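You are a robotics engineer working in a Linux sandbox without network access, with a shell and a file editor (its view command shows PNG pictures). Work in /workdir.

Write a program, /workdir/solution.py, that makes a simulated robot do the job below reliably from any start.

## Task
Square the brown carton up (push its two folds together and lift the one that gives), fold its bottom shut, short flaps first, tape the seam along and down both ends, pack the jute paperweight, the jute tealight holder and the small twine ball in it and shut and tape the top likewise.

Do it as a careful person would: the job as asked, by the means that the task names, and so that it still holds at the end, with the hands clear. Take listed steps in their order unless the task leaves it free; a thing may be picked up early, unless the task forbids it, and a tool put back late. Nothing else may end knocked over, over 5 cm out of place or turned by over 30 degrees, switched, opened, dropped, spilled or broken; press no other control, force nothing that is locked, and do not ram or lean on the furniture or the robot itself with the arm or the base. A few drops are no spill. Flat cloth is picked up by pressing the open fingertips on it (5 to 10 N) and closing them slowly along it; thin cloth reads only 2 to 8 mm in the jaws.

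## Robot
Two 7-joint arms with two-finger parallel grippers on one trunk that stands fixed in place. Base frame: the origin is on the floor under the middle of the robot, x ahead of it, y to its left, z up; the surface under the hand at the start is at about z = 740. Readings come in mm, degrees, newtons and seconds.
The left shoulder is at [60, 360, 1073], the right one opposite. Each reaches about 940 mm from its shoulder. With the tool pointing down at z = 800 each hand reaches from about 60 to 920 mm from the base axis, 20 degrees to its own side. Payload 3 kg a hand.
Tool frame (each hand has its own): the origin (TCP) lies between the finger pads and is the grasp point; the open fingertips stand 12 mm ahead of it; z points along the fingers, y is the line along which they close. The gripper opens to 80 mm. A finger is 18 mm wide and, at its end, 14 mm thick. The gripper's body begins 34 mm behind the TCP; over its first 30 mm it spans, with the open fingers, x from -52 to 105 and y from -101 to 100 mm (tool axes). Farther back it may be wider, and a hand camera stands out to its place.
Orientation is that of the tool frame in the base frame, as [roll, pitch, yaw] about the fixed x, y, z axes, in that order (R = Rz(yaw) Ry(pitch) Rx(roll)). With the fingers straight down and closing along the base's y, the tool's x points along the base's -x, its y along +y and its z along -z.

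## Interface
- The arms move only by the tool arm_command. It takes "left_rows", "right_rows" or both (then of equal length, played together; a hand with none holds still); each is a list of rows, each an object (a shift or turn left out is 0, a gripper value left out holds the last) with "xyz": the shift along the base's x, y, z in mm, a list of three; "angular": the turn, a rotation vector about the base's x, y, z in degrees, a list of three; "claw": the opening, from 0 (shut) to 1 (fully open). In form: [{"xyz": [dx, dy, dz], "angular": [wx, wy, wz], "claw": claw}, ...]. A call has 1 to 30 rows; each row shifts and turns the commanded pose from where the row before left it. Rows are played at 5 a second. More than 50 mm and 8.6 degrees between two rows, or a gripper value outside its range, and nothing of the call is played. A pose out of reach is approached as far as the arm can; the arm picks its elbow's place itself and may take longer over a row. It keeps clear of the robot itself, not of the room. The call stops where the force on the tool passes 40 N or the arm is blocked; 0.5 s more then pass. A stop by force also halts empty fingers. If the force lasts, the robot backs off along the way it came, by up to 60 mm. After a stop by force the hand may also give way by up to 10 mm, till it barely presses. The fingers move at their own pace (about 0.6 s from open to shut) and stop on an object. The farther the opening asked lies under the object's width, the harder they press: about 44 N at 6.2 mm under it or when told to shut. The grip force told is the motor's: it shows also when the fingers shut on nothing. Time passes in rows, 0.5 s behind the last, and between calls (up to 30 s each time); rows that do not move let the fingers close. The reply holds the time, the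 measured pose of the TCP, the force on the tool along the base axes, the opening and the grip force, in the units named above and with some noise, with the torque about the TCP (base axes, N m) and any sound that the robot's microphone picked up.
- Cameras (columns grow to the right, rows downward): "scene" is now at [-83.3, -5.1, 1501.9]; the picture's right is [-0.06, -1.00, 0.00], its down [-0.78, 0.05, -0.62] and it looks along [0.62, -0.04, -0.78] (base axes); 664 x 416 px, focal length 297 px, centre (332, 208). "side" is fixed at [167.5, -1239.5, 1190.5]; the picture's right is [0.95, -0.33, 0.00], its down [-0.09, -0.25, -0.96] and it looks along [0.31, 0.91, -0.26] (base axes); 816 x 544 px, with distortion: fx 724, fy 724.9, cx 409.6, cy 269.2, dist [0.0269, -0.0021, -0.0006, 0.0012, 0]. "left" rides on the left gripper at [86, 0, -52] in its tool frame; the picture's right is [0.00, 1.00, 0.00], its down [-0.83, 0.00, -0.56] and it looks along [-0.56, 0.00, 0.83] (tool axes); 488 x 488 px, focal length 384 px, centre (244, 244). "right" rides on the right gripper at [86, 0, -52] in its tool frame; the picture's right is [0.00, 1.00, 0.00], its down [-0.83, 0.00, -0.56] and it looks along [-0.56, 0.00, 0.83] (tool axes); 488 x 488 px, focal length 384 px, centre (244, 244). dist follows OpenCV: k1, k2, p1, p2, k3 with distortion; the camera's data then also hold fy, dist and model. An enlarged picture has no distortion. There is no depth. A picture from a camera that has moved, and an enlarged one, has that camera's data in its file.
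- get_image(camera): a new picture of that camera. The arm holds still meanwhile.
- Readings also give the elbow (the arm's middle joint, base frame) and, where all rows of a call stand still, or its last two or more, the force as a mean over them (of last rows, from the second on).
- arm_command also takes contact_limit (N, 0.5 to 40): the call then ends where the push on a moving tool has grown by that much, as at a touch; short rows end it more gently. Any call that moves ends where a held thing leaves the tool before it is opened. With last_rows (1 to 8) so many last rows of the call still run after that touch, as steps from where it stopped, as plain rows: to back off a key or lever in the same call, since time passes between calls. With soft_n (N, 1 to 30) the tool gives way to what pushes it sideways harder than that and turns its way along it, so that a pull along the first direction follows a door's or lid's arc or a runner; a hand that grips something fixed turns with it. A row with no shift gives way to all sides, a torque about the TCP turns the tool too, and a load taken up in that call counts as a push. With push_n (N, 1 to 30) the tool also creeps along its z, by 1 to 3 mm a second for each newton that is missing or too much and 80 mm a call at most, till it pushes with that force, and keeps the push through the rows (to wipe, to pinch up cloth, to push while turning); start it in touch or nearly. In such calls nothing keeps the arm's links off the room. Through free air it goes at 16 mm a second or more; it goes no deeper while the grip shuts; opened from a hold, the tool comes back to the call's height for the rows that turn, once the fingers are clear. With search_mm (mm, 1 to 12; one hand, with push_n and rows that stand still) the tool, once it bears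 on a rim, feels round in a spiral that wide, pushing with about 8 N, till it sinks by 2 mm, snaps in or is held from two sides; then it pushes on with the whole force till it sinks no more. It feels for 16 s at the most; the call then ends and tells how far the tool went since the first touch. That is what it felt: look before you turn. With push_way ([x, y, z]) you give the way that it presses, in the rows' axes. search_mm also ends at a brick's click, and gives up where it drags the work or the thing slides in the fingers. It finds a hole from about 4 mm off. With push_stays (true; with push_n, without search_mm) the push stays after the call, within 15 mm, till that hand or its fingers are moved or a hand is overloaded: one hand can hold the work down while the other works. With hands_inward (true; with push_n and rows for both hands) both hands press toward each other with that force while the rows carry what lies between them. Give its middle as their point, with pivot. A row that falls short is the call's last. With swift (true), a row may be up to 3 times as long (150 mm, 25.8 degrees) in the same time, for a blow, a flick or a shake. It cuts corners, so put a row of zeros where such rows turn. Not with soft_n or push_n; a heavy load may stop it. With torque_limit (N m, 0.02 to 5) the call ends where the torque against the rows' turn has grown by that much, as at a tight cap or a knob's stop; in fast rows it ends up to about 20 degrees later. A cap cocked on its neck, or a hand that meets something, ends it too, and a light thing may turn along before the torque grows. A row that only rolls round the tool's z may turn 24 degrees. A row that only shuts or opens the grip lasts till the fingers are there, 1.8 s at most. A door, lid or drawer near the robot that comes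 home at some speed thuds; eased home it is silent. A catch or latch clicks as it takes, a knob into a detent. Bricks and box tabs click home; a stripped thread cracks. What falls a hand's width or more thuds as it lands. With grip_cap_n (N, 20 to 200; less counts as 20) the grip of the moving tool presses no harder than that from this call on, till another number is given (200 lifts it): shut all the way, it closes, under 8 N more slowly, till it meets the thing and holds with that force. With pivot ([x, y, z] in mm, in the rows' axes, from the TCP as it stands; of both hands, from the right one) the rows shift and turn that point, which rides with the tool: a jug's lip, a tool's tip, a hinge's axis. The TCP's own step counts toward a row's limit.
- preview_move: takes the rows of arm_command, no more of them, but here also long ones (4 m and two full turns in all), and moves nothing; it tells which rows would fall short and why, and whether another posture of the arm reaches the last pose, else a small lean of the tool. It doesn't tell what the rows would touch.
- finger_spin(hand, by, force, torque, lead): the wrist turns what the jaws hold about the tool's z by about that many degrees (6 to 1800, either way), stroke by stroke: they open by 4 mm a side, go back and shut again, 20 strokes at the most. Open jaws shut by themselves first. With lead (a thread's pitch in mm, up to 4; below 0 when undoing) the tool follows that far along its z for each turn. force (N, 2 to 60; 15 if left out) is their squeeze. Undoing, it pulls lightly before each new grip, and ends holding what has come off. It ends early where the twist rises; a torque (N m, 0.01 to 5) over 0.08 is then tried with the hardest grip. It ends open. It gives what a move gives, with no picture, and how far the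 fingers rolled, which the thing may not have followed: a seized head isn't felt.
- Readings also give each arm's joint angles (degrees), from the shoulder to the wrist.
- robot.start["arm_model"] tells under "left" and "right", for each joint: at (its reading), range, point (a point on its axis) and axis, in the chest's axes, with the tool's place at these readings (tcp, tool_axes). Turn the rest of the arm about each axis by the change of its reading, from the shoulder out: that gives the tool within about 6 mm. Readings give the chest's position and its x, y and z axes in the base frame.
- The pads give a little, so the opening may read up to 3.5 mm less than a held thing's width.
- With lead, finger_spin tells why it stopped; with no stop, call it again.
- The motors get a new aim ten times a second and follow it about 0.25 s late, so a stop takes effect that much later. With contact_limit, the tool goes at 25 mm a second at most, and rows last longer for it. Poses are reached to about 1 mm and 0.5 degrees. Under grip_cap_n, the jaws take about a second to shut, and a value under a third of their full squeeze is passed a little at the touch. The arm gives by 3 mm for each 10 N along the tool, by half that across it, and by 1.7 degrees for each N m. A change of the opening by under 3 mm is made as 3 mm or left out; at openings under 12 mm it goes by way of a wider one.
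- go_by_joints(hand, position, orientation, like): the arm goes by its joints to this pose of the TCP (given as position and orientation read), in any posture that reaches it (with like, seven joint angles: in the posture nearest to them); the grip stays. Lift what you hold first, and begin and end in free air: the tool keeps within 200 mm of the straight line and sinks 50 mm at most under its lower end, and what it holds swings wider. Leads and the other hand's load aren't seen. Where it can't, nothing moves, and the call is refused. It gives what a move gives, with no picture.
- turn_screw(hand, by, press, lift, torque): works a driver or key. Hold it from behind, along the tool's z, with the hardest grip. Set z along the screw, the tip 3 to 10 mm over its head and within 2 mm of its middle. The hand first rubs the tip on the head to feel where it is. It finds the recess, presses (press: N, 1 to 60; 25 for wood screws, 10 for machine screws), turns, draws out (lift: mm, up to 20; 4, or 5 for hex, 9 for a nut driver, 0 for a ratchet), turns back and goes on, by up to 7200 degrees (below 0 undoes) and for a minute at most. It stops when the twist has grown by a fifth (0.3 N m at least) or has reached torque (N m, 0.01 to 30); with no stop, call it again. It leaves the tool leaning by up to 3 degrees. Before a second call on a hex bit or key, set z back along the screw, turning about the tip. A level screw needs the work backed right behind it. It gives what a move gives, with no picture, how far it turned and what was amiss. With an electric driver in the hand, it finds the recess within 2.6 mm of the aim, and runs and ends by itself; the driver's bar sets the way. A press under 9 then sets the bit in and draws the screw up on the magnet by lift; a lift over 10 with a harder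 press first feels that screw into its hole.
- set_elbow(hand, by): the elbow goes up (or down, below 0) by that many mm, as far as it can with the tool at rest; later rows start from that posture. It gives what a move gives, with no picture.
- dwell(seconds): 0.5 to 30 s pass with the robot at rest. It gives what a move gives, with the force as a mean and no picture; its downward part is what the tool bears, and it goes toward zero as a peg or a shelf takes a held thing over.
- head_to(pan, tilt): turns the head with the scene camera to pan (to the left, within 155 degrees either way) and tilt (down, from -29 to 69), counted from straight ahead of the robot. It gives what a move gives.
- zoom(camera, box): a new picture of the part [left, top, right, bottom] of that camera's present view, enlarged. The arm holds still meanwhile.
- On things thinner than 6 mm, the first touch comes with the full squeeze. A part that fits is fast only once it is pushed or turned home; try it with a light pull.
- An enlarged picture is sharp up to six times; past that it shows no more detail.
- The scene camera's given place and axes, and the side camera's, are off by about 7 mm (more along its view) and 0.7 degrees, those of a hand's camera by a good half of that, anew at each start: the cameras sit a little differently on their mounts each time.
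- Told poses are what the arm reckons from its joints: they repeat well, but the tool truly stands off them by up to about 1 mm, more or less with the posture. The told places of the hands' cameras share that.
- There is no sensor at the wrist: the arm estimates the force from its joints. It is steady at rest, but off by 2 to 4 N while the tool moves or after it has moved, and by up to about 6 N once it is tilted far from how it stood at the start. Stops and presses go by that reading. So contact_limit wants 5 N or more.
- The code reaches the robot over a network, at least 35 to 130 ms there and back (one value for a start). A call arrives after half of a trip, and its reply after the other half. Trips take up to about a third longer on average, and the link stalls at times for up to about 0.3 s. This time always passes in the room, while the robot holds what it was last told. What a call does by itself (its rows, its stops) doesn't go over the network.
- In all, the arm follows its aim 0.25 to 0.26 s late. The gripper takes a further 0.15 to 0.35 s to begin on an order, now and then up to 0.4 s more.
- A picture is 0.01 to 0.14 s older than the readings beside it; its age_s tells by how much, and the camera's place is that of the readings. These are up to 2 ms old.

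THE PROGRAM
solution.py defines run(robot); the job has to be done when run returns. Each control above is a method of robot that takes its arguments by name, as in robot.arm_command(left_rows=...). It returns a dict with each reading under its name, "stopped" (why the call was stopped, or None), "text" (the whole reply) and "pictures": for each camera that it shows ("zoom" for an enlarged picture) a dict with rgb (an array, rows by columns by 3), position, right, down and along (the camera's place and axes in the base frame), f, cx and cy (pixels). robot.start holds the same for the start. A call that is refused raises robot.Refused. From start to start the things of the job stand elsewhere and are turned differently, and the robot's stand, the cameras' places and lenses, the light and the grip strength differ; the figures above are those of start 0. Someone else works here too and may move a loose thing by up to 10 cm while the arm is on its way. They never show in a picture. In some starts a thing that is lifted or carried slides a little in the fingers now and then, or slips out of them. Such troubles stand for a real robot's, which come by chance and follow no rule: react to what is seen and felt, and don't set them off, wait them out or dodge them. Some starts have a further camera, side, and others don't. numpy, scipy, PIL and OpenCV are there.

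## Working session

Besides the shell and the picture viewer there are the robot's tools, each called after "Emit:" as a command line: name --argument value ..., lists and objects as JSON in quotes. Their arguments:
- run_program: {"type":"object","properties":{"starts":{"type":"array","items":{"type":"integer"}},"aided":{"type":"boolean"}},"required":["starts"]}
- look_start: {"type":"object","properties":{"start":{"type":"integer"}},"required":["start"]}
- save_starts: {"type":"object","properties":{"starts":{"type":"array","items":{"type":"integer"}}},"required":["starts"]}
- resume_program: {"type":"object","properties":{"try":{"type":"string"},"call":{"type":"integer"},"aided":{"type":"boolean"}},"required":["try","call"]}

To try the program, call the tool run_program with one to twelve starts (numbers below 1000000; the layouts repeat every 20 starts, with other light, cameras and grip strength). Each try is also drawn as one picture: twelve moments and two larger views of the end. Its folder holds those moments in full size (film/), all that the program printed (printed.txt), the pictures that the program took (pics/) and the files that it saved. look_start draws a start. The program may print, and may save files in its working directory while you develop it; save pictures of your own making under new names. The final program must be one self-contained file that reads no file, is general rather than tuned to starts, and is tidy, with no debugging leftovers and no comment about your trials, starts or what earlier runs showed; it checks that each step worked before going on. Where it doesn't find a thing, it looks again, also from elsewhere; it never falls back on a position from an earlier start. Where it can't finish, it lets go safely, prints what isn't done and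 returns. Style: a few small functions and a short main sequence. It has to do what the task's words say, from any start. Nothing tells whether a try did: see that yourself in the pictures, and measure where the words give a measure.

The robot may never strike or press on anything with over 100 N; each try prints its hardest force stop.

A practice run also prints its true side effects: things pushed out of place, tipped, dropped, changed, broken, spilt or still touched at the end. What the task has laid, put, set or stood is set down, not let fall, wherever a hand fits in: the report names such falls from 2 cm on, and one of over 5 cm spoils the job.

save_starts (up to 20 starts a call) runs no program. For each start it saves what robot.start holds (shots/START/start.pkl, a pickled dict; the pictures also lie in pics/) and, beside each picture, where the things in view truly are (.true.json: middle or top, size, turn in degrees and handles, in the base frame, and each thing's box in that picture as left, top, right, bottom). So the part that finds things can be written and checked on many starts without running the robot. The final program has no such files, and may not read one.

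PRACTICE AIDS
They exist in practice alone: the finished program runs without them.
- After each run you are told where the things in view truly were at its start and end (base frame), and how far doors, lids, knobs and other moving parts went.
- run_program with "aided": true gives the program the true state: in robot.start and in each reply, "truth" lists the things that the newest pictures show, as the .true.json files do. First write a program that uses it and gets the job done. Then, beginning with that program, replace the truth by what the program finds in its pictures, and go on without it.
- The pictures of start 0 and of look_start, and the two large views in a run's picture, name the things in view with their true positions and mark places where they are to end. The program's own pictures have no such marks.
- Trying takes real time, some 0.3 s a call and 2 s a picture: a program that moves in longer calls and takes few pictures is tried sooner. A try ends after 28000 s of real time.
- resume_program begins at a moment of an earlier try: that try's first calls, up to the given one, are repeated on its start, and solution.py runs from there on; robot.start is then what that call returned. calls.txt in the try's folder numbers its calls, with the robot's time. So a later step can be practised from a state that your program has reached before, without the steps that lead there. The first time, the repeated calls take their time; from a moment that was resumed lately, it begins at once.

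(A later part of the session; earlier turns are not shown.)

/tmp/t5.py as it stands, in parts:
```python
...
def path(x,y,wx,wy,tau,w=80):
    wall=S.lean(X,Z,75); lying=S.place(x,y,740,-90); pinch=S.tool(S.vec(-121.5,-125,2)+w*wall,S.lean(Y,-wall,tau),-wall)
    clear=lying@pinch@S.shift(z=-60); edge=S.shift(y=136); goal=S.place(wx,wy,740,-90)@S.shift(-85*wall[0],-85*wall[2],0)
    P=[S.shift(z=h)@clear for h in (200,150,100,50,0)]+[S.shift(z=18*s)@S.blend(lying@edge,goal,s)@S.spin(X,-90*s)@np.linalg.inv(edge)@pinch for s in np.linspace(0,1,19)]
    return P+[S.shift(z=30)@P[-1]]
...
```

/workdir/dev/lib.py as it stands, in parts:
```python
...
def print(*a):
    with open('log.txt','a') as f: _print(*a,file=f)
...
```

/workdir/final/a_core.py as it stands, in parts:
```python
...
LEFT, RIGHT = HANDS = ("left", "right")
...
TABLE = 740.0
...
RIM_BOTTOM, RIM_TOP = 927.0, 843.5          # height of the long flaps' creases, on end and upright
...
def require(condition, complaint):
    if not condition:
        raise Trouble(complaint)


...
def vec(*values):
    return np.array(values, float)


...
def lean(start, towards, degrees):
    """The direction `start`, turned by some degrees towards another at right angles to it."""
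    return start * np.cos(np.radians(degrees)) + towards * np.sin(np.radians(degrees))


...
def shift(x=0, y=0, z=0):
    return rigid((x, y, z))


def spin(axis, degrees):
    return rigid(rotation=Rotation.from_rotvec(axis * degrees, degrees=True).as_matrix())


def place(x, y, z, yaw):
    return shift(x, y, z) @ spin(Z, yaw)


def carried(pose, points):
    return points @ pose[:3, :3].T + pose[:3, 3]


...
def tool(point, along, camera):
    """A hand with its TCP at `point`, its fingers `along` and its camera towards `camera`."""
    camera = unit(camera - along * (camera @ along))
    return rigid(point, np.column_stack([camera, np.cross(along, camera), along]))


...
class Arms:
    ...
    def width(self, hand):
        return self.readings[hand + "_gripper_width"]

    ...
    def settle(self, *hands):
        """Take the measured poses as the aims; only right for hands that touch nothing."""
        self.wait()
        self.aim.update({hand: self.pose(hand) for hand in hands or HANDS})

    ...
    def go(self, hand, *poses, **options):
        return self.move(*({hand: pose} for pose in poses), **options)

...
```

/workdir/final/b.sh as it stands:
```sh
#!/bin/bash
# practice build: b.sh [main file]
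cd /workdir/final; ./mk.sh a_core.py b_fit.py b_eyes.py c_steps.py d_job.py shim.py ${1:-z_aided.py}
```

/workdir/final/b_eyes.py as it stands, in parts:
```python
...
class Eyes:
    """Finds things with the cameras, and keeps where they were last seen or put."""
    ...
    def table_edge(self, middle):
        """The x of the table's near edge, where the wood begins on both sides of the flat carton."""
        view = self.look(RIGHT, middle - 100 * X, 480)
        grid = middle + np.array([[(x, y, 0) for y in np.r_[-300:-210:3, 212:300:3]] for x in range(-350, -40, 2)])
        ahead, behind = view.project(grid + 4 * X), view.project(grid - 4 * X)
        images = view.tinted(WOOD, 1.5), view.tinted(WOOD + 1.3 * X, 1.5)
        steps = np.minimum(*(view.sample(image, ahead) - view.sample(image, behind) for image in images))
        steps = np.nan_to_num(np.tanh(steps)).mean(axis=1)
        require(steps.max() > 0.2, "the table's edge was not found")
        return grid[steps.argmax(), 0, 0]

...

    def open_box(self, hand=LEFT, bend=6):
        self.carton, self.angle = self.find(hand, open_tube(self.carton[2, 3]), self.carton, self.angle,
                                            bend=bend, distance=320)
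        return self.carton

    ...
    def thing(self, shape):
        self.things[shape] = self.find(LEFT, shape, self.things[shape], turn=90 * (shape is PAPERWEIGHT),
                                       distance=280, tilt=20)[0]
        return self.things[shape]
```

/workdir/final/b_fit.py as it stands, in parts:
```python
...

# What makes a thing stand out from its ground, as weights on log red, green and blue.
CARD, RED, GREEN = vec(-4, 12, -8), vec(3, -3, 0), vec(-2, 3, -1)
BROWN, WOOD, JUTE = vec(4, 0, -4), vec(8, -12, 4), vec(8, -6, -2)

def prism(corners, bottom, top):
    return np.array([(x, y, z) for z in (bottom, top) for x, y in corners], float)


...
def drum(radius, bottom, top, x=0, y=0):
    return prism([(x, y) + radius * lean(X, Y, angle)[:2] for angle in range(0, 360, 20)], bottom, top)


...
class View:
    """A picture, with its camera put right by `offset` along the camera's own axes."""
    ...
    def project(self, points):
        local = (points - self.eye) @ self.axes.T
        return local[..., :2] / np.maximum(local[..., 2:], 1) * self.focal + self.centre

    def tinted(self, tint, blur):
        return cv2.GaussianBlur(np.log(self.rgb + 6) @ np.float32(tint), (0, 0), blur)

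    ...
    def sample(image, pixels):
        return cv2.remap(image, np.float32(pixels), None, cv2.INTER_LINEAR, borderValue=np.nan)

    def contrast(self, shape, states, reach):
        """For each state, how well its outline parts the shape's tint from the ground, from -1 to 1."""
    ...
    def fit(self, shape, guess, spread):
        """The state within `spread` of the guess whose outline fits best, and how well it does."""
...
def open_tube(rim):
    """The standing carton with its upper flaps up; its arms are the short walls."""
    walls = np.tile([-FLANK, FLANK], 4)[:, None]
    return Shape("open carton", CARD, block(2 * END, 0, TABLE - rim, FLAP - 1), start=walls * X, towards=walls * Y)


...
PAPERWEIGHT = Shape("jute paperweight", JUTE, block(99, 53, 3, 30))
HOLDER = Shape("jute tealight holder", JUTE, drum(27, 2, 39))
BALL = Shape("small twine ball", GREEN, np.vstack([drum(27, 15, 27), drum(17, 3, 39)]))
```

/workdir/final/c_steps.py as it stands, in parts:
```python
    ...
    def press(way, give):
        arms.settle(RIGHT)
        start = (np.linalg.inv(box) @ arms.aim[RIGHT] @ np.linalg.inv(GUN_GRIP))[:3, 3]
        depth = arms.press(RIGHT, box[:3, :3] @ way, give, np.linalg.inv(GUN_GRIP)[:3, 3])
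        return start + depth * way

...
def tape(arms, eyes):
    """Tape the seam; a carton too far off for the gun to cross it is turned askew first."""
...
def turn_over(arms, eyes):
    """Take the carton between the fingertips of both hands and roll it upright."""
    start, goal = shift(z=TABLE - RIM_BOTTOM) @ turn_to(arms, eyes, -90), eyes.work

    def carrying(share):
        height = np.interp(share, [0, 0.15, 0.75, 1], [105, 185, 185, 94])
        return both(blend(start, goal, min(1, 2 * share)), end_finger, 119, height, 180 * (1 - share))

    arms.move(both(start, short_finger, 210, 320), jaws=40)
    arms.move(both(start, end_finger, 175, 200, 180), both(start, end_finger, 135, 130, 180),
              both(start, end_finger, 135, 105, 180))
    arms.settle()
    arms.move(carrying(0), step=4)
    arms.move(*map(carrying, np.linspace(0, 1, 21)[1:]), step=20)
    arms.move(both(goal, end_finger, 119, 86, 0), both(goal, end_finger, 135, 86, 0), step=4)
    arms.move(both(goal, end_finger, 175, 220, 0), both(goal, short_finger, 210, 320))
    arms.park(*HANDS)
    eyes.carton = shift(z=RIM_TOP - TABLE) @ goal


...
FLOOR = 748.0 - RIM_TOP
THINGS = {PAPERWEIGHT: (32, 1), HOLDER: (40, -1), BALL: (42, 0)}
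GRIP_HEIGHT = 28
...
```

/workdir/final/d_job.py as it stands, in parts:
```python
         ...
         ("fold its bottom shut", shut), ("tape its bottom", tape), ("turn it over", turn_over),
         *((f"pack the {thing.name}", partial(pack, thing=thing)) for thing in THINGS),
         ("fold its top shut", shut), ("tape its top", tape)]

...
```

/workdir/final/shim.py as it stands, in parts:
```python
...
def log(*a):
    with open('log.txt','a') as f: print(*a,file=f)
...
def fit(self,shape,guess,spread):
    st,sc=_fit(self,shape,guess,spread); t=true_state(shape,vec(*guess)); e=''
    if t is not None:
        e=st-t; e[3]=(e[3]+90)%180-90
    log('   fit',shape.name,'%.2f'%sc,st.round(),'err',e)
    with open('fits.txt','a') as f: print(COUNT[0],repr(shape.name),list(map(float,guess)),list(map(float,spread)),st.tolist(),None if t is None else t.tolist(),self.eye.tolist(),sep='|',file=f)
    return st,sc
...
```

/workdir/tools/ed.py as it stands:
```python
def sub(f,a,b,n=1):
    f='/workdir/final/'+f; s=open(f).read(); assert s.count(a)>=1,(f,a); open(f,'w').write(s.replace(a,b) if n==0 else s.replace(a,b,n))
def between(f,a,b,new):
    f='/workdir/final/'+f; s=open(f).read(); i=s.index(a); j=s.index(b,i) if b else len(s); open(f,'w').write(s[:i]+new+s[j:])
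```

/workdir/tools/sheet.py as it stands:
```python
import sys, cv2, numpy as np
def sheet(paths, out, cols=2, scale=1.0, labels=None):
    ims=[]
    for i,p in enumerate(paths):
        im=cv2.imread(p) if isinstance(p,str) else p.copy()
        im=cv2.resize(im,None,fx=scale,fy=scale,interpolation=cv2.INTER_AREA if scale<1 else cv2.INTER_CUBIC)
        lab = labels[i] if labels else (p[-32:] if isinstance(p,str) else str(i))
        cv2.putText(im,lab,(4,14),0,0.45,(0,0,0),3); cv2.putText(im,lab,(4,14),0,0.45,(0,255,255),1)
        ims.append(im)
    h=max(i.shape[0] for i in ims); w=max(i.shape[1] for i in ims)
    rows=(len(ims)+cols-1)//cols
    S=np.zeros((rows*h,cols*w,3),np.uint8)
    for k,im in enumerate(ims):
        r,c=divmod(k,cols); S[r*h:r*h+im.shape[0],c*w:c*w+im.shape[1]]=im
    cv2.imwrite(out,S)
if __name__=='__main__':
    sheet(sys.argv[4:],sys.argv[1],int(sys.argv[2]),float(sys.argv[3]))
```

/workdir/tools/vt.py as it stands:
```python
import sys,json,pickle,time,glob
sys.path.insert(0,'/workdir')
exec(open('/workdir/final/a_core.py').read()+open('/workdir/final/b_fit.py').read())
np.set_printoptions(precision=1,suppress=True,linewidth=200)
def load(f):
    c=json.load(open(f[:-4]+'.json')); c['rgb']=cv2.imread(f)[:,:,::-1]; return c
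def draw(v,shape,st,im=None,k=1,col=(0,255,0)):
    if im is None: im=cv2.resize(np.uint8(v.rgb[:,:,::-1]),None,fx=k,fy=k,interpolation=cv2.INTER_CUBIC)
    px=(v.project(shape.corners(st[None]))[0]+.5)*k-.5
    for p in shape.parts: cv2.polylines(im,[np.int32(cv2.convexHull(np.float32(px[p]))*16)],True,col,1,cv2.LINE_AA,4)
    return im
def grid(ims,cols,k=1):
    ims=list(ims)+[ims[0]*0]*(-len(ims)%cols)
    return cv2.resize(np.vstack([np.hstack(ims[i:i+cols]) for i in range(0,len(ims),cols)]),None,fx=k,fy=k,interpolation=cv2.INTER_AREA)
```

```bash
cd /workdir && python3 tools/sheet.py view/a.png 3 0.9 runs/051_start5/pics/053_right.png runs/051_start2/pics/291_left.png runs/051_start2/pics/294_left.png runs/051_start2/pics/312_left.png runs/051_start2/pics/345_left.png runs/051_start2/pics/348_left.png; python3 - <<'E'
exec(open('/workdir/tools/vt.py').read())
view=View(load('/workdir/runs/051_start5/pics/053_right.png')); middle=vec(635,-291,740)
grid = middle + np.array([[(x, y, 0) for y in np.r_[-300:-210:3, 212:300:3]] for x in range(-350, -40, 2)])
ahead, behind = view.project(grid + 4 * X), view.project(grid - 4 * X)
for t in (WOOD,WOOD+1.3*X):
    im=view.tinted(t,1.5); s=np.nan_to_num(np.tanh(view.sample(im,ahead)-view.sample(im,behind))).mean(axis=1); print(np.round(s[100:126],2).tolist())
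E
```

```text
[0.05999999865889549, 0.11999999731779099, 0.1899999976158142, 0.25999999046325684, 0.30000001192092896, 0.3199999928474426, 0.33000001311302185, 0.33000001311302185, 0.33000001311302185, 0.33000001311302185, 0.3100000023841858, 0.2800000011920929, 0.18000000715255737, 0.03999999910593033, -0.07999999821186066, -0.15000000596046448, -0.17000000178813934, -0.10999999940395355, -0.009999999776482582, 0.07999999821186066, 0.12999999523162842, 0.14000000059604645, 0.10000000149011612, 0.029999999329447746, -0.009999999776482582, -0.009999999776482582]
[-0.09000000357627869, -0.12999999523162842, -0.17000000178813934, -0.1899999976158142, -0.20000000298023224, -0.1899999976158142, -0.18000000715255737, -0.14000000059604645, -0.10999999940395355, -0.09000000357627869, -0.03999999910593033, 0.009999999776482582, 0.019999999552965164, 0.019999999552965164, 0.029999999329447746, 0.10000000149011612, 0.28999999165534973, 0.5, 0.6399999856948853, 0.7099999785423279, 0.7099999785423279, 0.5899999737739563, 0.41999998688697815, 0.23000000417232513, 0.07999999821186066, 0.019999999552965164]
```

View /workdir/view/a.png

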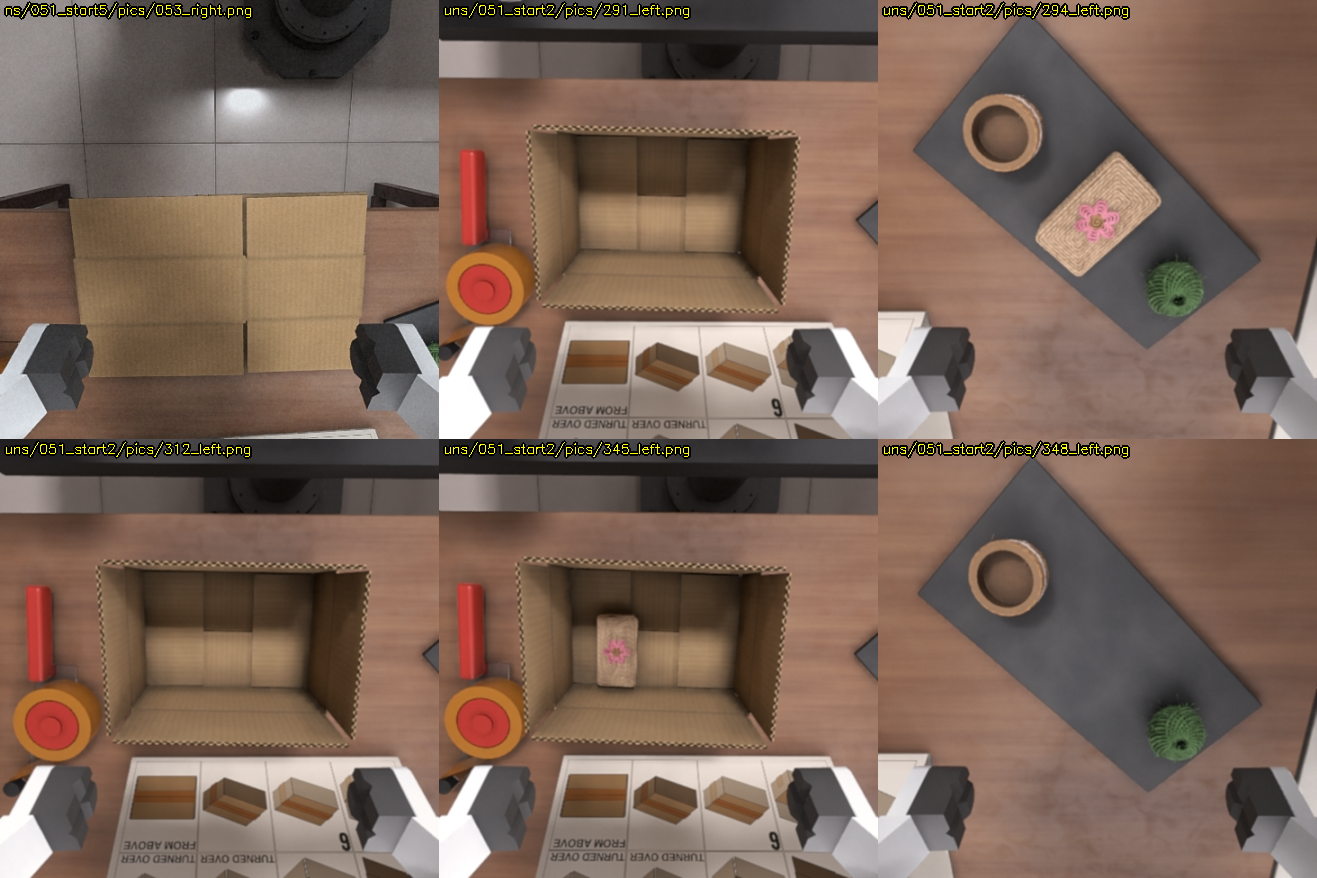

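```bash
cd /workdir && grep -n "" runs/051_start2/calls.txt | sed -n '255,258p' | cut -c1-120; cat > tools/refit.py <<'E'
exec(open('/workdir/tools/vt.py').read())
import os,re
def cases(name=None,runs='*'):
    out=[]
    for d in sorted(glob.glob('/workdir/runs/'+runs)):
        if not os.path.exists(d+'/fits.txt'): continue
        pics=[(f,np.array(json.load(open(f))['position'])) for f in sorted(glob.glob(d+'/pics/*.json')) if not f.endswith('true.json')]
        for l in open(d+'/fits.txt'):
            c,n,g,s,st,t,eye=l.strip().split('|'); n=eval(n)
            if (name and n!=name) or t=='None': continue
            eye=np.array(eval(eye)); c=int(c)
            near=[(abs(int(os.path.basename(f)[:3])-c*1.15),f) for f,p in pics if np.linalg.norm(p-eye)<16 and int(os.path.basename(f)[:3])>=c]
            if not near: continue
            out.append(dict(run=d,call=c,name=n,guess=vec(*eval(g)),spread=vec(*eval(s)),state=vec(*eval(st)),truth=vec(*eval(t)),eye=eye,file=min(near)[1][:-5]+'.png'))
    return out
def view_of(c):
    v=View(load(c['file'])); v.eye=c['eye']; return v
if __name__=='__main__':
    ims=[]
    for c in cases('open carton','05[1-9]*'):
        v=view_of(c); sh=open_tube(c['guess'][2]); t=c['truth']
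        print(c['file'][-30:],c['state']-t,[round(float(v.contrast(sh,s[None],2)[0]),2) for s in(c['state'],t)])
        im=cv2.cvtColor(np.uint8(np.clip(v.tinted(CARD,1)*50+80,0,255)),cv2.COLOR_GRAY2BGR)
        ims.append(draw(v,sh,t,draw(v,sh,c['state'],im,col=(0,0,255))))
    cv2.imwrite('/workdir/view/a.png',grid(ims[1:4],3))
E
python3 tools/refit.py
```

```text
255:255 509.7 s arm_command
256:256 511.9 s arm_command
257:257 513.8 s arm_command
258:258 515.0 s dwell
/051_start2/pics/167_right.png [ 0.7 -0.3 -1.1 -0.3 -0.4] [0.65, 0.6]
/051_start2/pics/167_right.png [ 1.1 -0.2  2.8 -0.8 -2.2] [0.06, 0.29]
s/051_start2/pics/291_left.png [  1.8 -13.    5.   -0.4  -7.8] [0.45, 0.23]
s/051_start2/pics/312_left.png [ 3.2 -2.3  1.7  0.1 -1.8] [0.5, 0.24]
s/051_start2/pics/345_left.png [ 2.  -2.3  2.9 -0.3 -0.7] [0.53, 0.25]
```

View /workdir/view/a.png

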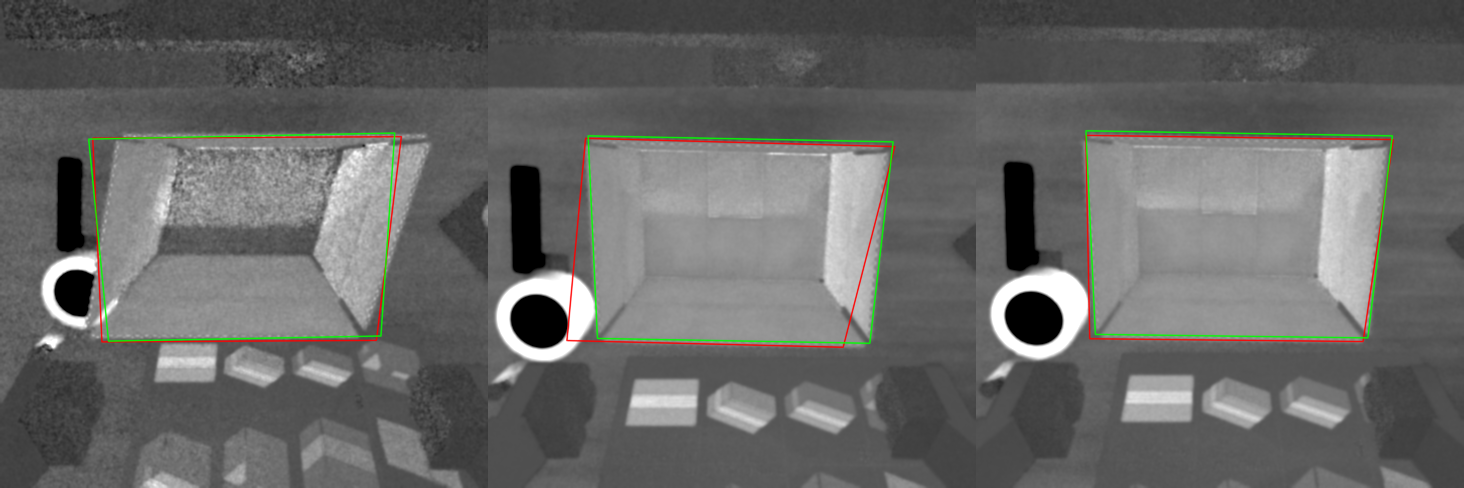

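```bash
cd /workdir && cat > tools/col.py <<'E'
exec(open('/workdir/tools/vt.py').read())
rows=[]
for n in range(20):
    f=f'/workdir/shots/{n}/pics/000_left.png'; v=View(load(f)); T={t['name']:t for t in json.load(open(f[:-4]+'.true.json'))} if isinstance(json.load(open(f[:-4]+'.true.json')),list) else None
    if T is None:
        j=json.load(open(f[:-4]+'.true.json')); T={t['name']:t for k in j.values() if isinstance(k,list) for t in k if isinstance(t,dict)}
    lg=np.log(v.rgb+6)
    def col(P):
        px=v.project(np.array(P,float)); ok=(px>5).all(1)&(px[:,0]<483)&(px[:,1]<340)
        if ok.sum()<len(P)*.7: return np.full(3,np.nan)
        px=np.int32(px[ok]); return np.median(lg[px[:,1],px[:,0]],axis=0)
    if 'project board' not in T: continue
    B=place(*T['project board']['centre'][:2],740,T['project board']['yaw'])
    ring=lambda r,z,y=0,x=0:carried(B,drum(r,z,z,x,y))
    c=dict(pap=col(np.vstack([ring(10,39,0,30),ring(10,39,0,-30)])),hol=col(ring(24,48,-100)),board=col(np.vstack([ring(10,9,50,50),ring(10,9,-50,-50)])),table=col(np.vstack([ring(10,0,-190),ring(10,0,0,110),ring(10,0,0,-110)])))
    rows.append(c)
    print(n,*['%s %s'%(k,np.round([x.mean(),x[0]-x[1],x[1]-x[2]],2).tolist()) for k,x in c.items()])
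E
python3 tools/col.py
```

```text
0 pap [5.130000114440918, 0.17000000178813934, 0.17000000178813934] hol [4.929999828338623, 0.23999999463558197, 0.23000000417232513] board [4.5, 0.0, -0.019999999552965164] table [nan, nan, nan]
1 pap [nan, nan, nan] hol [nan, nan, nan] board [nan, nan, nan] table [nan, nan, nan]
2 pap [5.099999904632568, 0.1899999976158142, 0.17000000178813934] hol [nan, nan, nan] board [4.429999828338623, 0.019999999552965164, -0.019999999552965164] table [nan, nan, nan]
3 pap [4.840000152587891, 0.18000000715255737, 0.1899999976158142] hol [4.349999904632568, 0.14000000059604645, 0.029999999329447746] board [4.389999866485596, 0.0, -0.019999999552965164] table [4.789999961853027, 0.25999999046325684, 0.15000000596046448]
4 pap [4.880000114440918, 0.20999999344348907, 0.20999999344348907] hol [4.960000038146973, 0.23000000417232513, 0.25] board [4.46999979019165, 0.019999999552965164, 0.029999999329447746] table [4.889999866485596, 0.25, 0.1899999976158142]
5 pap [5.090000152587891, 0.15000000596046448, 0.15000000596046448] hol [4.789999961853027, 0.27000001072883606, 0.2199999988079071] board [4.559999942779541, -0.009999999776482582, -0.05000000074505806] table [4.929999828338623, 0.17000000178813934, 0.05000000074505806]
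6 pap [nan, nan, nan] hol [nan, nan, nan] board [nan, nan, nan] table [nan, nan, nan]
7 pap [5.099999904632568, 0.18000000715255737, 0.18000000715255737] hol [4.550000190734863, 0.25, 0.019999999552965164] board [nan, nan, nan] table [nan, nan, nan]
8 pap [4.940000057220459, 0.17000000178813934, 0.18000000715255737] hol [4.889999866485596, 0.25, 0.27000001072883606] board [4.579999923706055, 0.0, -0.03999999910593033] table [5.019999980926514, 0.15000000596046448, 0.11999999731779099]
9 pap [5.320000171661377, 0.15000000596046448, 0.14000000059604645] hol [nan, nan, nan] board [4.639999866485596, 0.0, -0.029999999329447746] table [nan, nan, nan]
10 pap [4.889999866485596, 0.23000000417232513, 0.14000000059604645] hol [4.28000020980835, 0.10999999940395355, 0.009999999776482582] board [4.369999885559082, 0.009999999776482582, 0.019999999552965164] table [4.710000038146973, 0.1899999976158142, 0.17000000178813934]
11 pap [4.940000057220459, 0.12999999523162842, 0.14000000059604645] hol [nan, nan, nan] board [4.289999961853027, -0.05999999865889549, -0.029999999329447746] table [nan, nan, nan]
12 pap [5.059999942779541, 0.1899999976158142, 0.18000000715255737] hol [nan, nan, nan] board [nan, nan, nan] table [nan, nan, nan]
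13 pap [5.150000095367432, 0.17000000178813934, 0.1899999976158142] hol [4.690000057220459, 0.23000000417232513, 0.2199999988079071] board [4.53000020980835, 0.009999999776482582, 0.009999999776482582] table [4.940000057220459, 0.2199999988079071, 0.17000000178813934]
14 pap [5.170000076293945, 0.18000000715255737, 0.1899999976158142] hol [4.889999866485596, 0.25999999046325684, 0.25999999046325684] board [4.420000076293945, 0.019999999552965164, 0.009999999776482582] table [4.840000152587891, 0.27000001072883606, 0.20000000298023224]
15 pap [nan, nan, nan] hol [4.960000038146973, 0.25999999046325684, 0.25] board [nan, nan, nan] table [nan, nan, nan]
16 pap [5.050000190734863, 0.1899999976158142, 0.1899999976158142] hol [4.559999942779541, 0.2199999988079071, 0.20000000298023224] board [nan, nan, nan] table [4.769999980926514, 0.25999999046325684, 0.1899999976158142]
17 pap [5.079999923706055, 0.17000000178813934, 0.1599999964237213] hol [4.900000095367432, 0.25, 0.23000000417232513] board [4.519999980926514, 0.019999999552965164, -0.029999999329447746] table [nan, nan, nan]
18 pap [nan, nan, nan] hol [4.730000019073486, 0.27000001072883606, 0.25999999046325684] board [nan, nan, nan] table [nan, nan, nan]
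19 pap [5.260000228881836, 0.2199999988079071, 0.20000000298023224] hol [4.630000114440918, 0.20000000298023224, 0.25999999046325684] board [4.630000114440918, 0.07000000029802322, 0.019999999552965164] table [4.96999979019165, 0.30000001192092896, 0.1899999976158142]
```

```bash
cd /workdir && python3 - <<'E'
exec(open('/workdir/tools/ed.py').read())
between('b_fit.py','# What makes a thing','def prism','''def hue(*weights):
    """What makes a thing stand out from its ground, as weights on log red, green and blue."""
    return lambda logs: logs @ np.float32(weights)


RED, GREEN, BROWN, GREY = hue(3, -3, 0), hue(-2, 3, -1), hue(4, 0, -4), hue(-4, 0, 4)
WOOD, LIT_WOOD, JUTE = hue(8, -12, 4), hue(9.3, -12, 4), hue(8, -6, -2)


def card(logs):
    """Yellower than the table, but not as orange as the roll of tape."""
    return hue(-4, 12, -8)(logs) - 2 * np.maximum(0, BROWN(logs) - 4.5)


''')
sub('b_fit.py','np.log(self.rgb + 6) @ np.float32(tint)','tint(np.log(self.rgb + 6))')
sub('b_fit.py',' CARD,',' card,',0)
sub('b_fit.py','-BROWN','GREY')
between('b_eyes.py','        ahead, behind = view.project','        require(steps.max()','''        ahead, behind = view.project(grid + 4 * X), view.project(grid - 4 * X)
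        wood, lit = view.tinted(WOOD, 1.5), view.tinted(LIT_WOOD, 1.5)
        steps = np.minimum(view.sample(lit, ahead) - view.sample(lit, behind),
                           view.sample(wood, ahead) - view.sample(wood, view.project(middle[None, None] + 30 * Y)))
        steps = np.nan_to_num(np.tanh(steps)).mean(axis=1)
''')
sub('b_eyes.py','def open_box(self, hand=LEFT, bend=6):','def open_box(self, hand=LEFT, bend=0):')
sub('c_steps.py','''    eyes.carton = shift(z=RIM_TOP - TABLE) @ goal
''','''    eyes.carton, eyes.angle = shift(z=RIM_TOP - TABLE) @ goal, 90
''')
between('c_steps.py','THINGS = {',None,'''THINGS = {PAPERWEIGHT: (32, -1), HOLDER: (40, 1), BALL: (42, 0)}
GRIP_HEIGHT = 28


def inside(u, height, roll=0):
    """The left hand in the open carton, `height` over its floor; the lean keeps the wrist off the flaps."""
    return shift(u, 21, FLOOR + height) @ spin(Y, -roll) @ tool(vec(0, 0, 0), lean(-Z, -Y, 5), -Y)


def pack(arms, eyes, thing):
    """Set a thing down in the carton, as near its end of it as the hand fits."""
    end = THINGS[thing][1]
    box = eyes.open_box()
    grip = eyes.thing(thing) @ tool(GRIP_HEIGHT * Z, lean(-Z, -X, 5), -X)
    arms.go(LEFT, shift(z=130) @ grip, jaws=80)
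    require(not arms.go(LEFT, grip, contact_limit=10), f"the hand met something beside the {thing.name}")
    arms.grip(0, LEFT, force=25)
    require(abs(arms.width(LEFT) - 50) < 10, f"the {thing.name} was missed")
    arms.go(LEFT, shift(z=240) @ grip, box @ inside(0, 260))
    require(arms.width(LEFT) > 40, f"the {thing.name} slipped out")
    arms.settle(LEFT)
    arms.go(LEFT, box @ inside(0, 60), box @ inside(20 * end, GRIP_HEIGHT + 8), step=20)
    arms.press(LEFT, -Z, 2.5)
    arms.grip(62, LEFT)
    arms.go(LEFT, box @ inside(18 * end, 62), box @ inside(0, 70), box @ inside(0, 260))


def push_aside(arms, eyes, thing):
    """Push a packed thing on to its end of the carton with the back of a finger."""
    end = THINGS[thing][1]
    box = eyes.open_box()
    arms.go(LEFT, box @ inside(0, 260), box @ inside(0, 70), jaws=0)
    arms.go(LEFT, box @ inside(-26 * end, 60, -7 * end), box @ inside(-26 * end, 42, -7 * end),
            box @ inside(-19 * end, 28), box @ inside(2 * end, 28, min(0, 10 * end)), step=6, turn=3)
    arms.grip(80, LEFT)
    arms.grip(60, LEFT)
    arms.go(LEFT, box @ inside(0, 70), box @ inside(0, 260))
''')
sub('d_job.py','''         *((f"pack the {thing.name}", partial(pack, thing=thing)) for thing in THINGS),
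''','''         ("pack the paperweight", partial(pack, thing=PAPERWEIGHT)),
         ("push it aside", partial(push_aside, thing=PAPERWEIGHT)),
         ("pack the tealight holder", partial(pack, thing=HOLDER)),
         ("push it aside", partial(push_aside, thing=HOLDER)),
         ("pack the twine ball", partial(pack, thing=BALL)),
''')
sub('shim.py',"self.eye.tolist(),sep","self.eye.tolist(),int(self.rgb.sum(dtype=float)),sep")
s=open('/workdir/tools/refit.py').read()
a=s.index("        pics=["); b=s.index("            out.append")
s=s[:a]+'''        cache=d+'/sums.json'
        if not os.path.exists(cache): json.dump({str(int(cv2.imread(f).sum(dtype=float))):f for f in glob.glob(d+'/pics/*.png')},open(cache,'w'))
        pics=json.load(open(cache))
        for l in open(d+'/fits.txt'):
            w=l.strip().split('|')
            if len(w)<8: continue
            c,n,g,s,st,t,eye,h=w; n=eval(n)
            if (name and n!=name) or t=='None' or h not in pics: continue
            eye=np.array(eval(eye)); c=int(c)
'''+s[b:].replace("file=min(near)[1][:-5]+'.png'","file=pics[h]")
open('/workdir/tools/refit.py','w').write(s.replace('CARD','card'))
E
final/b.sh && python3 - <<'E'
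exec(open('/workdir/tools/vt.py').read()); exec(open('/workdir/final/b_eyes.py').read())
for f,m in(('051_start5/pics/053',(635,-291)),('050_start2/pics/051',(388,-127)),('049_start1/pics/051',(420,-175))):
    e=Eyes(None); e.look=lambda *a:View(load(f'/workdir/runs/{f}_right.png')); print(e.table_edge(vec(*m,740)))
v=View(load('/workdir/runs/051_start2/pics/291_left.png'),(-.6,-1.6,-10.8))
for b in(0,6): print(v.fit(open_tube(843.5),(385,-157,843.5,-90,90),(110,110,5,25,b)))
E
```

```text
525.0
220.0
230.0
(array([ 389. , -155.5,  844.9,  -91.2,   90. ]), np.float32(0.5747411))
(array([ 388.3, -163.4,  847.4,  -91.3,   84. ]), np.float32(0.42837107))
```

Emit:
run_program --starts '[5,3,4,6]' --aided true

```text
start 5: the program ran to its end; ended at 244 s after 154 calls; force stops 0; side effects: none; picture: runs/052_start5/film.png
truly, at the start (base frame, mm): brown carton middle [637.0, -209.0, 742.0], turned -89.0 degrees; jute paperweight middle [703.0, 113.0, 765.0], turned -158.0 degrees; brown carton inside top [592.0, -210.0, 828.0], turned -89.0 degrees; jute tealight holder middle [666.0, 206.0, 769.0], turned -158.0 degrees; small twine ball middle [741.0, 21.0, 770.0], turned -158.0 degrees; project board middle [703.0, 113.0, 744.0], turned -158.0 degrees; brown carton back bottom flap middle [546.0, -381.0, 752.0], turned to 0.0 degrees (shut 90.0, open 0.0); brown carton back wall middle [640.0, -379.0, 752.0], turned to 178.0 degrees (shut 90.0, open 0.0); brown carton front bottom flap middle [543.0, -211.0, 742.0], turned to 0.0 degrees (shut 90.0, open 0.0); brown carton left bottom flap middle [546.0, -176.0, 749.0], turned to 0.0 degrees (shut 90.0, open 0.0); brown carton right bottom flap middle [550.0, -416.0, 745.0],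 turned to -0.0 degrees (shut 90.0, open 0.0); brown carton left wall middle [636.0, -174.0, 749.0], turned to 2.0 degrees (shut 90.0, open 0.0); brown carton back top flap middle [733.0, -377.0, 752.0], turned to 0.0 degrees (shut 90.0, open 0.0); brown carton front top flap middle [730.0, -208.0, 742.0], turned to 0.0 degrees (shut 90.0, open 0.0); brown carton left top flap middle [726.0, -173.0, 749.0], turned to 0.0 degrees (shut 90.0, open 0.0)
truly, at the end (base frame, mm): brown carton middle [571.0, -332.0, 742.0], turned -89.0 degrees; jute paperweight middle [703.0, 113.0, 765.0], turned -158.0 degrees; brown carton inside top [526.0, -333.0, 828.0], turned -89.0 degrees; jute tealight holder middle [666.0, 206.0, 769.0], turned -158.0 degrees; small twine ball middle [741.0, 21.0, 770.0], turned -158.0 degrees; brown carton back bottom flap middle [477.0, -356.0, 914.0], turned to 0.1 degrees (shut 90.0, open 0.0); brown carton right bottom flap middle [483.0, -466.0, 828.0], turned to -0.0 degrees (shut 90.0, open 0.0); brown carton back wall middle [571.0, -355.0, 914.0], turned to 97.6 degrees (shut 90.0, open 0.0); brown carton back top flap middle [665.0, -353.0, 914.0], turned to 0.0 degrees (shut 90.0, open 0.0); brown carton left bottom flap middle [479.0, -223.0, 828.0], turned to 0.0 degrees (shut 90.0, open 0.0); brown carton left wall middle [569.0, -222.0, 828.0], turned to 82.4 degrees (shut 90.0, open 0.0); brown carton right wall middle [573.0, -465.0, 828.0], turned to 82.4 degrees (shut 90.0, open 0.0); brown carton left top flap middle [659.0, -220.0, 828.0], turned to 0.0 degrees (shut 90.0, open 0.0); brown carton right top flap middle [662.0, -464.0, 828.0], turned to -0.0 degrees (shut 90.0, open 0.0); brown carton front bottom flap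 middle [477.0, -333.0, 742.0], turned to 0.0 degrees (shut 90.0, open 0.0)
truly, parts that move: brown carton back bottom flap turns from 90 (shut) to 0 (open) degrees: 0 at the start, 0 to 0.1 on the way, 0.1 at the end; brown carton back wall turns from 90 (shut) to 0 (open) degrees: 178 at the start, 49.9 to 178 on the way, 97.6 at the end; brown carton front bottom flap turns from 90 (shut) to 0 (open) degrees: 0 at the start, 0 to 0 on the way, 0 at the end; brown carton left bottom flap turns from 90 (shut) to 0 (open) degrees: 0 at the start, 0 to 0 on the way, 0 at the end; brown carton right bottom flap turns from 90 (shut) to 0 (open) degrees: -0 at the start, -0 to -0 on the way, -0 at the end; brown carton left wall turns from 90 (shut) to 0 (open) degrees: 2 at the start, 2 to 130.2 on the way, 82.4 at the end; brown carton back top flap turns from 90 (shut) to 0 (open) degrees: 0 at the start, 0 to 0 on the way, 0 at the end; brown carton front top flap turns from 90 (shut) to 0 (open) degrees: 0 at the start, 0 to 0.1 on the way, 0.1 at the end
Trouble: a move was refused (it found no way there; nothing moved).
Trouble: a move was refused (it found no way there; nothing moved).
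Trouble: a move was refused (it found no way there; nothing moved).
GAVE UP 2

start 3: the program ran to its end; ended at 248 s after 156 calls; force stops 0; side effects: none; picture: runs/052_start3/film.png
truly, at the start (base frame, mm): brown carton middle [470.0, -240.0, 742.0], turned -90.0 degrees; jute paperweight middle [505.0, 95.0, 765.0], turned -153.0 degrees; brown carton inside top [425.0, -240.0, 828.0], turned -90.0 degrees; jute tealight holder middle [459.0, 184.0, 769.0], turned -153.0 degrees; small twine ball middle [551.0, 6.0, 770.0], turned -153.0 degrees; brown carton back wall middle [470.0, -410.0, 752.0], turned to 178.0 degrees (shut 90.0, open 0.0); brown carton back bottom flap middle [376.0, -410.0, 752.0], turned to 0.0 degrees (shut 90.0, open 0.0); brown carton right wall middle [470.0, -445.0, 745.0], turned to 2.0 degrees (shut 90.0, open 0.0); brown carton right bottom flap middle [380.0, -445.0, 745.0], turned to -0.0 degrees (shut 90.0, open 0.0); brown carton back top flap middle [564.0, -410.0, 752.0], turned to 0.0 degrees (shut 90.0, open 0.0); project board middle [505.0, 95.0, 744.0], turned -153.0 degrees; brown carton front bottom flap middle [376.0, -240.0, 742.0], turned to 0.0 degrees (shut 90.0, open 0.0); brown carton right top flap middle [560.0, -445.0, 745.0], turned to -0.0 degrees (shut 90.0, open 0.0); brown carton left wall middle [470.0, -205.0, 749.0], turned to 2.0 degrees (shut 90.0, open 0.0); brown carton left bottom flap middle [380.0, -205.0, 749.0], turned to 0.0 degrees (shut 90.0, open 0.0); brown carton front top flap middle [564.0, -240.0, 742.0], turned to 0.0 degrees (shut 90.0, open 0.0)
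truly, at the end (base frame, mm): brown carton middle [426.0, -357.0, 742.0], turned -88.0 degrees; jute paperweight middle [505.0, 95.0, 765.0], turned -153.0 degrees; brown carton inside top [381.0, -358.0, 828.0], turned -88.0 degrees; jute tealight holder middle [459.0, 184.0, 769.0], turned -153.0 degrees; small twine ball middle [551.0, 6.0, 770.0], turned -153.0 degrees; brown carton back bottom flap middle [333.0, -392.0, 912.0], turned to 0.3 degrees (shut 90.0, open 0.0); brown carton right bottom flap middle [341.0, -498.0, 827.0], turned to -0.0 degrees (shut 90.0, open 0.0); brown carton back wall middle [427.0, -388.0, 912.0], turned to 100.9 degrees (shut 90.0, open 0.0); brown carton right wall middle [431.0, -494.0, 827.0], turned to 79.1 degrees (shut 90.0, open 0.0); brown carton back top flap middle [521.0, -385.0, 912.0], turned to 0.0 degrees (shut 90.0, open 0.0); brown carton right top flap middle [521.0, -491.0, 827.0], turned to -0.0 degrees (shut 90.0, open 0.0); red tape gun middle [500.0, -629.0, 769.0], turned 0.0 degrees; brown carton front bottom flap middle [332.0, -360.0, 742.0], turned to 0.1 degrees (shut 90.0, open 0.0); lining kit tray middle [610.0, 608.0, 758.0], turned -90.0 degrees; brown carton left bottom flap middle [332.0, -254.0, 828.0], turned to 0.0 degrees (shut 90.0, open 0.0); brown carton left wall middle [421.0, -251.0, 828.0], turned to 79.1 degrees (shut 90.0, open 0.0)
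truly, parts that move: brown carton back wall turns from 90 (shut) to 0 (open) degrees: 178 at the start, 51.5 to 178 on the way, 100.9 at the end; brown carton back bottom flap turns from 90 (shut) to 0 (open) degrees: 0 at the start, 0 to 0.3 on the way, 0.3 at the end; brown carton right wall turns from 90 (shut) to 0 (open) degrees: 2 at the start, 2 to 128.5 on the way, 79.1 at the end; brown carton right bottom flap turns from 90 (shut) to 0 (open) degrees: -0 at the start, -0 to -0 on the way, -0 at the end; brown carton back top flap turns from 90 (shut) to 0 (open) degrees: 0 at the start, 0 to 0 on the way, 0 at the end; brown carton front bottom flap turns from 90 (shut) to 0 (open) degrees: 0 at the start, 0 to 0.1 on the way, 0.1 at the end; brown carton right top flap turns from 90 (shut) to 0 (open) degrees: -0 at the start, -0 to -0 on the way, -0 at the end; brown carton left wall turns from 90 (shut) to 0 (open) degrees: 2 at the start, 2 to 128.5 on the way, 79.1 at the end
Trouble: a move was refused (it found no way there; nothing moved).
Trouble: a move was refused (it found no way there; nothing moved).
Trouble: a move was refused (it found no way there; nothing moved).
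GAVE UP 2

start 4: the program ran to its end; ended at 268 s after 156 calls; force stops 0; side effects: none; picture: runs/052_start4/film.png
truly, at the start (base frame, mm): brown carton middle [570.0, -190.0, 742.0], turned -90.0 degrees; jute paperweight middle [720.0, 152.0, 765.0], turned 34.0 degrees; brown carton inside top [525.0, -190.0, 828.0], turned -90.0 degrees; jute tealight holder middle [776.0, 69.0, 769.0], turned 34.0 degrees; small twine ball middle [664.0, 235.0, 770.0], turned 34.0 degrees; brown carton back bottom flap middle [476.0, -360.0, 752.0], turned to 0.0 degrees (shut 90.0, open 0.0); brown carton back wall middle [570.0, -360.0, 752.0], turned to 178.0 degrees (shut 90.0, open 0.0); brown carton front bottom flap middle [476.0, -190.0, 742.0], turned to 0.0 degrees (shut 90.0, open 0.0); project board middle [720.0, 152.0, 744.0], turned 34.0 degrees; brown carton left bottom flap middle [480.0, -155.0, 749.0], turned to 0.0 degrees (shut 90.0, open 0.0); brown carton left wall middle [570.0, -155.0, 749.0], turned to 2.0 degrees (shut 90.0, open 0.0); brown carton back top flap middle [664.0, -360.0, 752.0], turned to 0.0 degrees (shut 90.0, open 0.0); brown carton front top flap middle [664.0, -190.0, 742.0], turned to 0.0 degrees (shut 90.0, open 0.0); brown carton left top flap middle [660.0, -155.0, 749.0], turned to 0.0 degrees (shut 90.0, open 0.0); red tape gun middle [600.0, -579.0, 769.0], turned 0.0 degrees; carton leaflet middle [865.0, -245.0, 873.0], turned -90.0 degrees
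truly, at the end (base frame, mm): brown carton middle [481.0, -306.0, 742.0], turned -89.0 degrees; jute paperweight middle [720.0, 152.0, 765.0], turned 34.0 degrees; brown carton inside top [436.0, -306.0, 828.0], turned -89.0 degrees; jute tealight holder middle [776.0, 69.0, 769.0], turned 34.0 degrees; small twine ball middle [664.0, 235.0, 770.0], turned 34.0 degrees; brown carton right bottom flap middle [393.0, -446.0, 826.0], turned to -0.0 degrees (shut 90.0, open 0.0); brown carton back bottom flap middle [387.0, -342.0, 912.0], turned to 0.1 degrees (shut 90.0, open 0.0); brown carton right wall middle [483.0, -445.0, 827.0], turned to 78.3 degrees (shut 90.0, open 0.0); brown carton back wall middle [481.0, -340.0, 912.0], turned to 101.7 degrees (shut 90.0, open 0.0); brown carton right top flap middle [573.0, -443.0, 826.0], turned to -0.0 degrees (shut 90.0, open 0.0); brown carton back top flap middle [575.0, -338.0, 912.0], turned to 0.0 degrees (shut 90.0, open 0.0); red tape gun middle [600.0, -579.0, 769.0], turned 0.0 degrees; brown carton front bottom flap middle [387.0, -307.0, 742.0], turned to 0.0 degrees (shut 90.0, open 0.0)
truly, parts that move: brown carton back bottom flap turns from 90 (shut) to 0 (open) degrees: 0 at the start, 0 to 0.1 on the way, 0.1 at the end; brown carton back wall turns from 90 (shut) to 0 (open) degrees: 178 at the start, 51.6 to 178 on the way, 101.7 at the end; brown carton front bottom flap turns from 90 (shut) to 0 (open) degrees: 0 at the start, 0 to 0 on the way, 0 at the end; brown carton left bottom flap turns from 90 (shut) to 0 (open) degrees: 0 at the start, 0 to 0 on the way, 0 at the end; brown carton left wall turns from 90 (shut) to 0 (open) degrees: 2 at the start, 2 to 128.4 on the way, 78.3 at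 the end; brown carton back top flap turns from 90 (shut) to 0 (open) degrees: 0 at the start, 0 to 0 on the way, 0 at the end; brown carton front top flap turns from 90 (shut) to 0 (open) degrees: 0 at the start, 0 to 0.1 on the way, 0.1 at the end; brown carton left top flap turns from 90 (shut) to 0 (open) degrees: 0 at the start, 0 to 0 on the way, 0 at the end
Trouble: a move was refused (it found no way there; nothing moved).
Trouble: a move was refused (it found no way there; nothing moved).
Trouble: a move was refused (it found no way there; nothing moved).
GAVE UP 2

start 6: the program ran to its end; ended at 301 s after 181 calls; force stops 0; side effects: none; picture: runs/052_start6/film.png
truly, at the start (base frame, mm): jute paperweight middle [419.0, 121.0, 765.0], turned -8.0 degrees; brown carton inside top [364.0, -214.0, 828.0], turned -67.0 degrees; jute tealight holder middle [405.0, 22.0, 769.0], turned -8.0 degrees; small twine ball middle [433.0, 220.0, 770.0], turned -8.0 degrees; project board middle [419.0, 121.0, 744.0], turned -8.0 degrees; brown carton back wall middle [473.0, -352.0, 752.0], turned to 178.0 degrees (shut 90.0, open 0.0); brown carton back top flap middle [559.0, -314.0, 752.0], turned to 0.0 degrees (shut 90.0, open 0.0); brown carton right wall middle [487.0, -384.0, 745.0], turned to 2.0 degrees (shut 90.0, open 0.0); brown carton right top flap middle [569.0, -348.0, 745.0], turned to -0.0 degrees (shut 90.0, open 0.0); brown carton front top flap middle [491.0, -159.0, 742.0], turned to 0.0 degrees (shut 90.0, open 0.0); brown carton left wall middle [391.0, -164.0, 749.0], turned to 2.0 degrees (shut 90.0, open 0.0); brown carton back bottom flap middle [386.0, -389.0, 752.0], turned to 0.0 degrees (shut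 90.0, open 0.0); brown carton left top flap middle [474.0, -128.0, 749.0], turned to 0.0 degrees (shut 90.0, open 0.0); brown carton right bottom flap middle [404.0, -420.0, 745.0], turned to -0.0 degrees (shut 90.0, open 0.0); brown carton front bottom flap middle [319.0, -233.0, 742.0], turned to 0.0 degrees (shut 90.0, open 0.0); brown carton left bottom flap middle [308.0, -199.0, 749.0], turned to 0.0 degrees (shut 90.0, open 0.0)
truly, at the end (base frame, mm): brown carton middle [383.0, -318.0, 742.0], turned -88.0 degrees; jute paperweight middle [419.0, 121.0, 765.0], turned -8.0 degrees; brown carton inside top [338.0, -319.0, 828.0], turned -88.0 degrees; jute tealight holder middle [405.0, 22.0, 769.0], turned -8.0 degrees; small twine ball middle [433.0, 220.0, 770.0], turned -8.0 degrees; brown carton right wall middle [389.0, -457.0, 826.0], turned to 77.9 degrees (shut 90.0, open 0.0); brown carton right bottom flap middle [299.0, -461.0, 826.0], turned to -0.0 degrees (shut 90.0, open 0.0); brown carton back wall middle [384.0, -353.0, 912.0], turned to 102.1 degrees (shut 90.0, open 0.0); brown carton back bottom flap middle [291.0, -357.0, 912.0], turned to 0.1 degrees (shut 90.0, open 0.0); brown carton right top flap middle [479.0, -453.0, 826.0], turned to -0.0 degrees (shut 90.0, open 0.0); brown carton back top flap middle [478.0, -349.0, 912.0], turned to 0.0 degrees (shut 90.0, open 0.0); red tape gun middle [511.0, -570.0, 769.0], turned 11.0 degrees; lining kit tray middle [610.0, 658.0, 758.0], turned -90.0 degrees; brown carton front bottom flap middle [289.0, -321.0, 742.0], turned to 0.0 degrees (shut 90.0, open 0.0)
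truly, parts that move: brown carton back wall turns from 90 (shut) to 0 (open) degrees: 178 at the start, 52.2 to 178 on the way, 102.1 at the end; brown carton back top flap turns from 90 (shut) to 0 (open) degrees: 0 at the start, 0 to 0 on the way, 0 at the end; brown carton right wall turns from 90 (shut) to 0 (open) degrees: 2 at the start, 2 to 127.8 on the way, 77.9 at the end; brown carton right top flap turns from 90 (shut) to 0 (open) degrees: -0 at the start, -0 to -0 on the way, -0 at the end; brown carton front top flap turns from 90 (shut) to 0 (open) degrees: 0 at the start, 0 to 0.1 on the way, 0.1 at the end; brown carton left wall turns from 90 (shut) to 0 (open) degrees: 2 at the start, 2 to 127.8 on the way, 77.9 at the end; brown carton back bottom flap turns from 90 (shut) to 0 (open) degrees: 0 at the start, 0 to 0.1 on the way, 0.1 at the end; brown carton left top flap turns from 90 (shut) to 0 (open) degrees: 0 at the start, 0 to 0 on the way, 0 at the end
Trouble: a move was refused (it found no way there; nothing moved).
Trouble: a move was refused (it found no way there; nothing moved).
Trouble: a move was refused (it found no way there; nothing moved).
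GAVE UP 2
```

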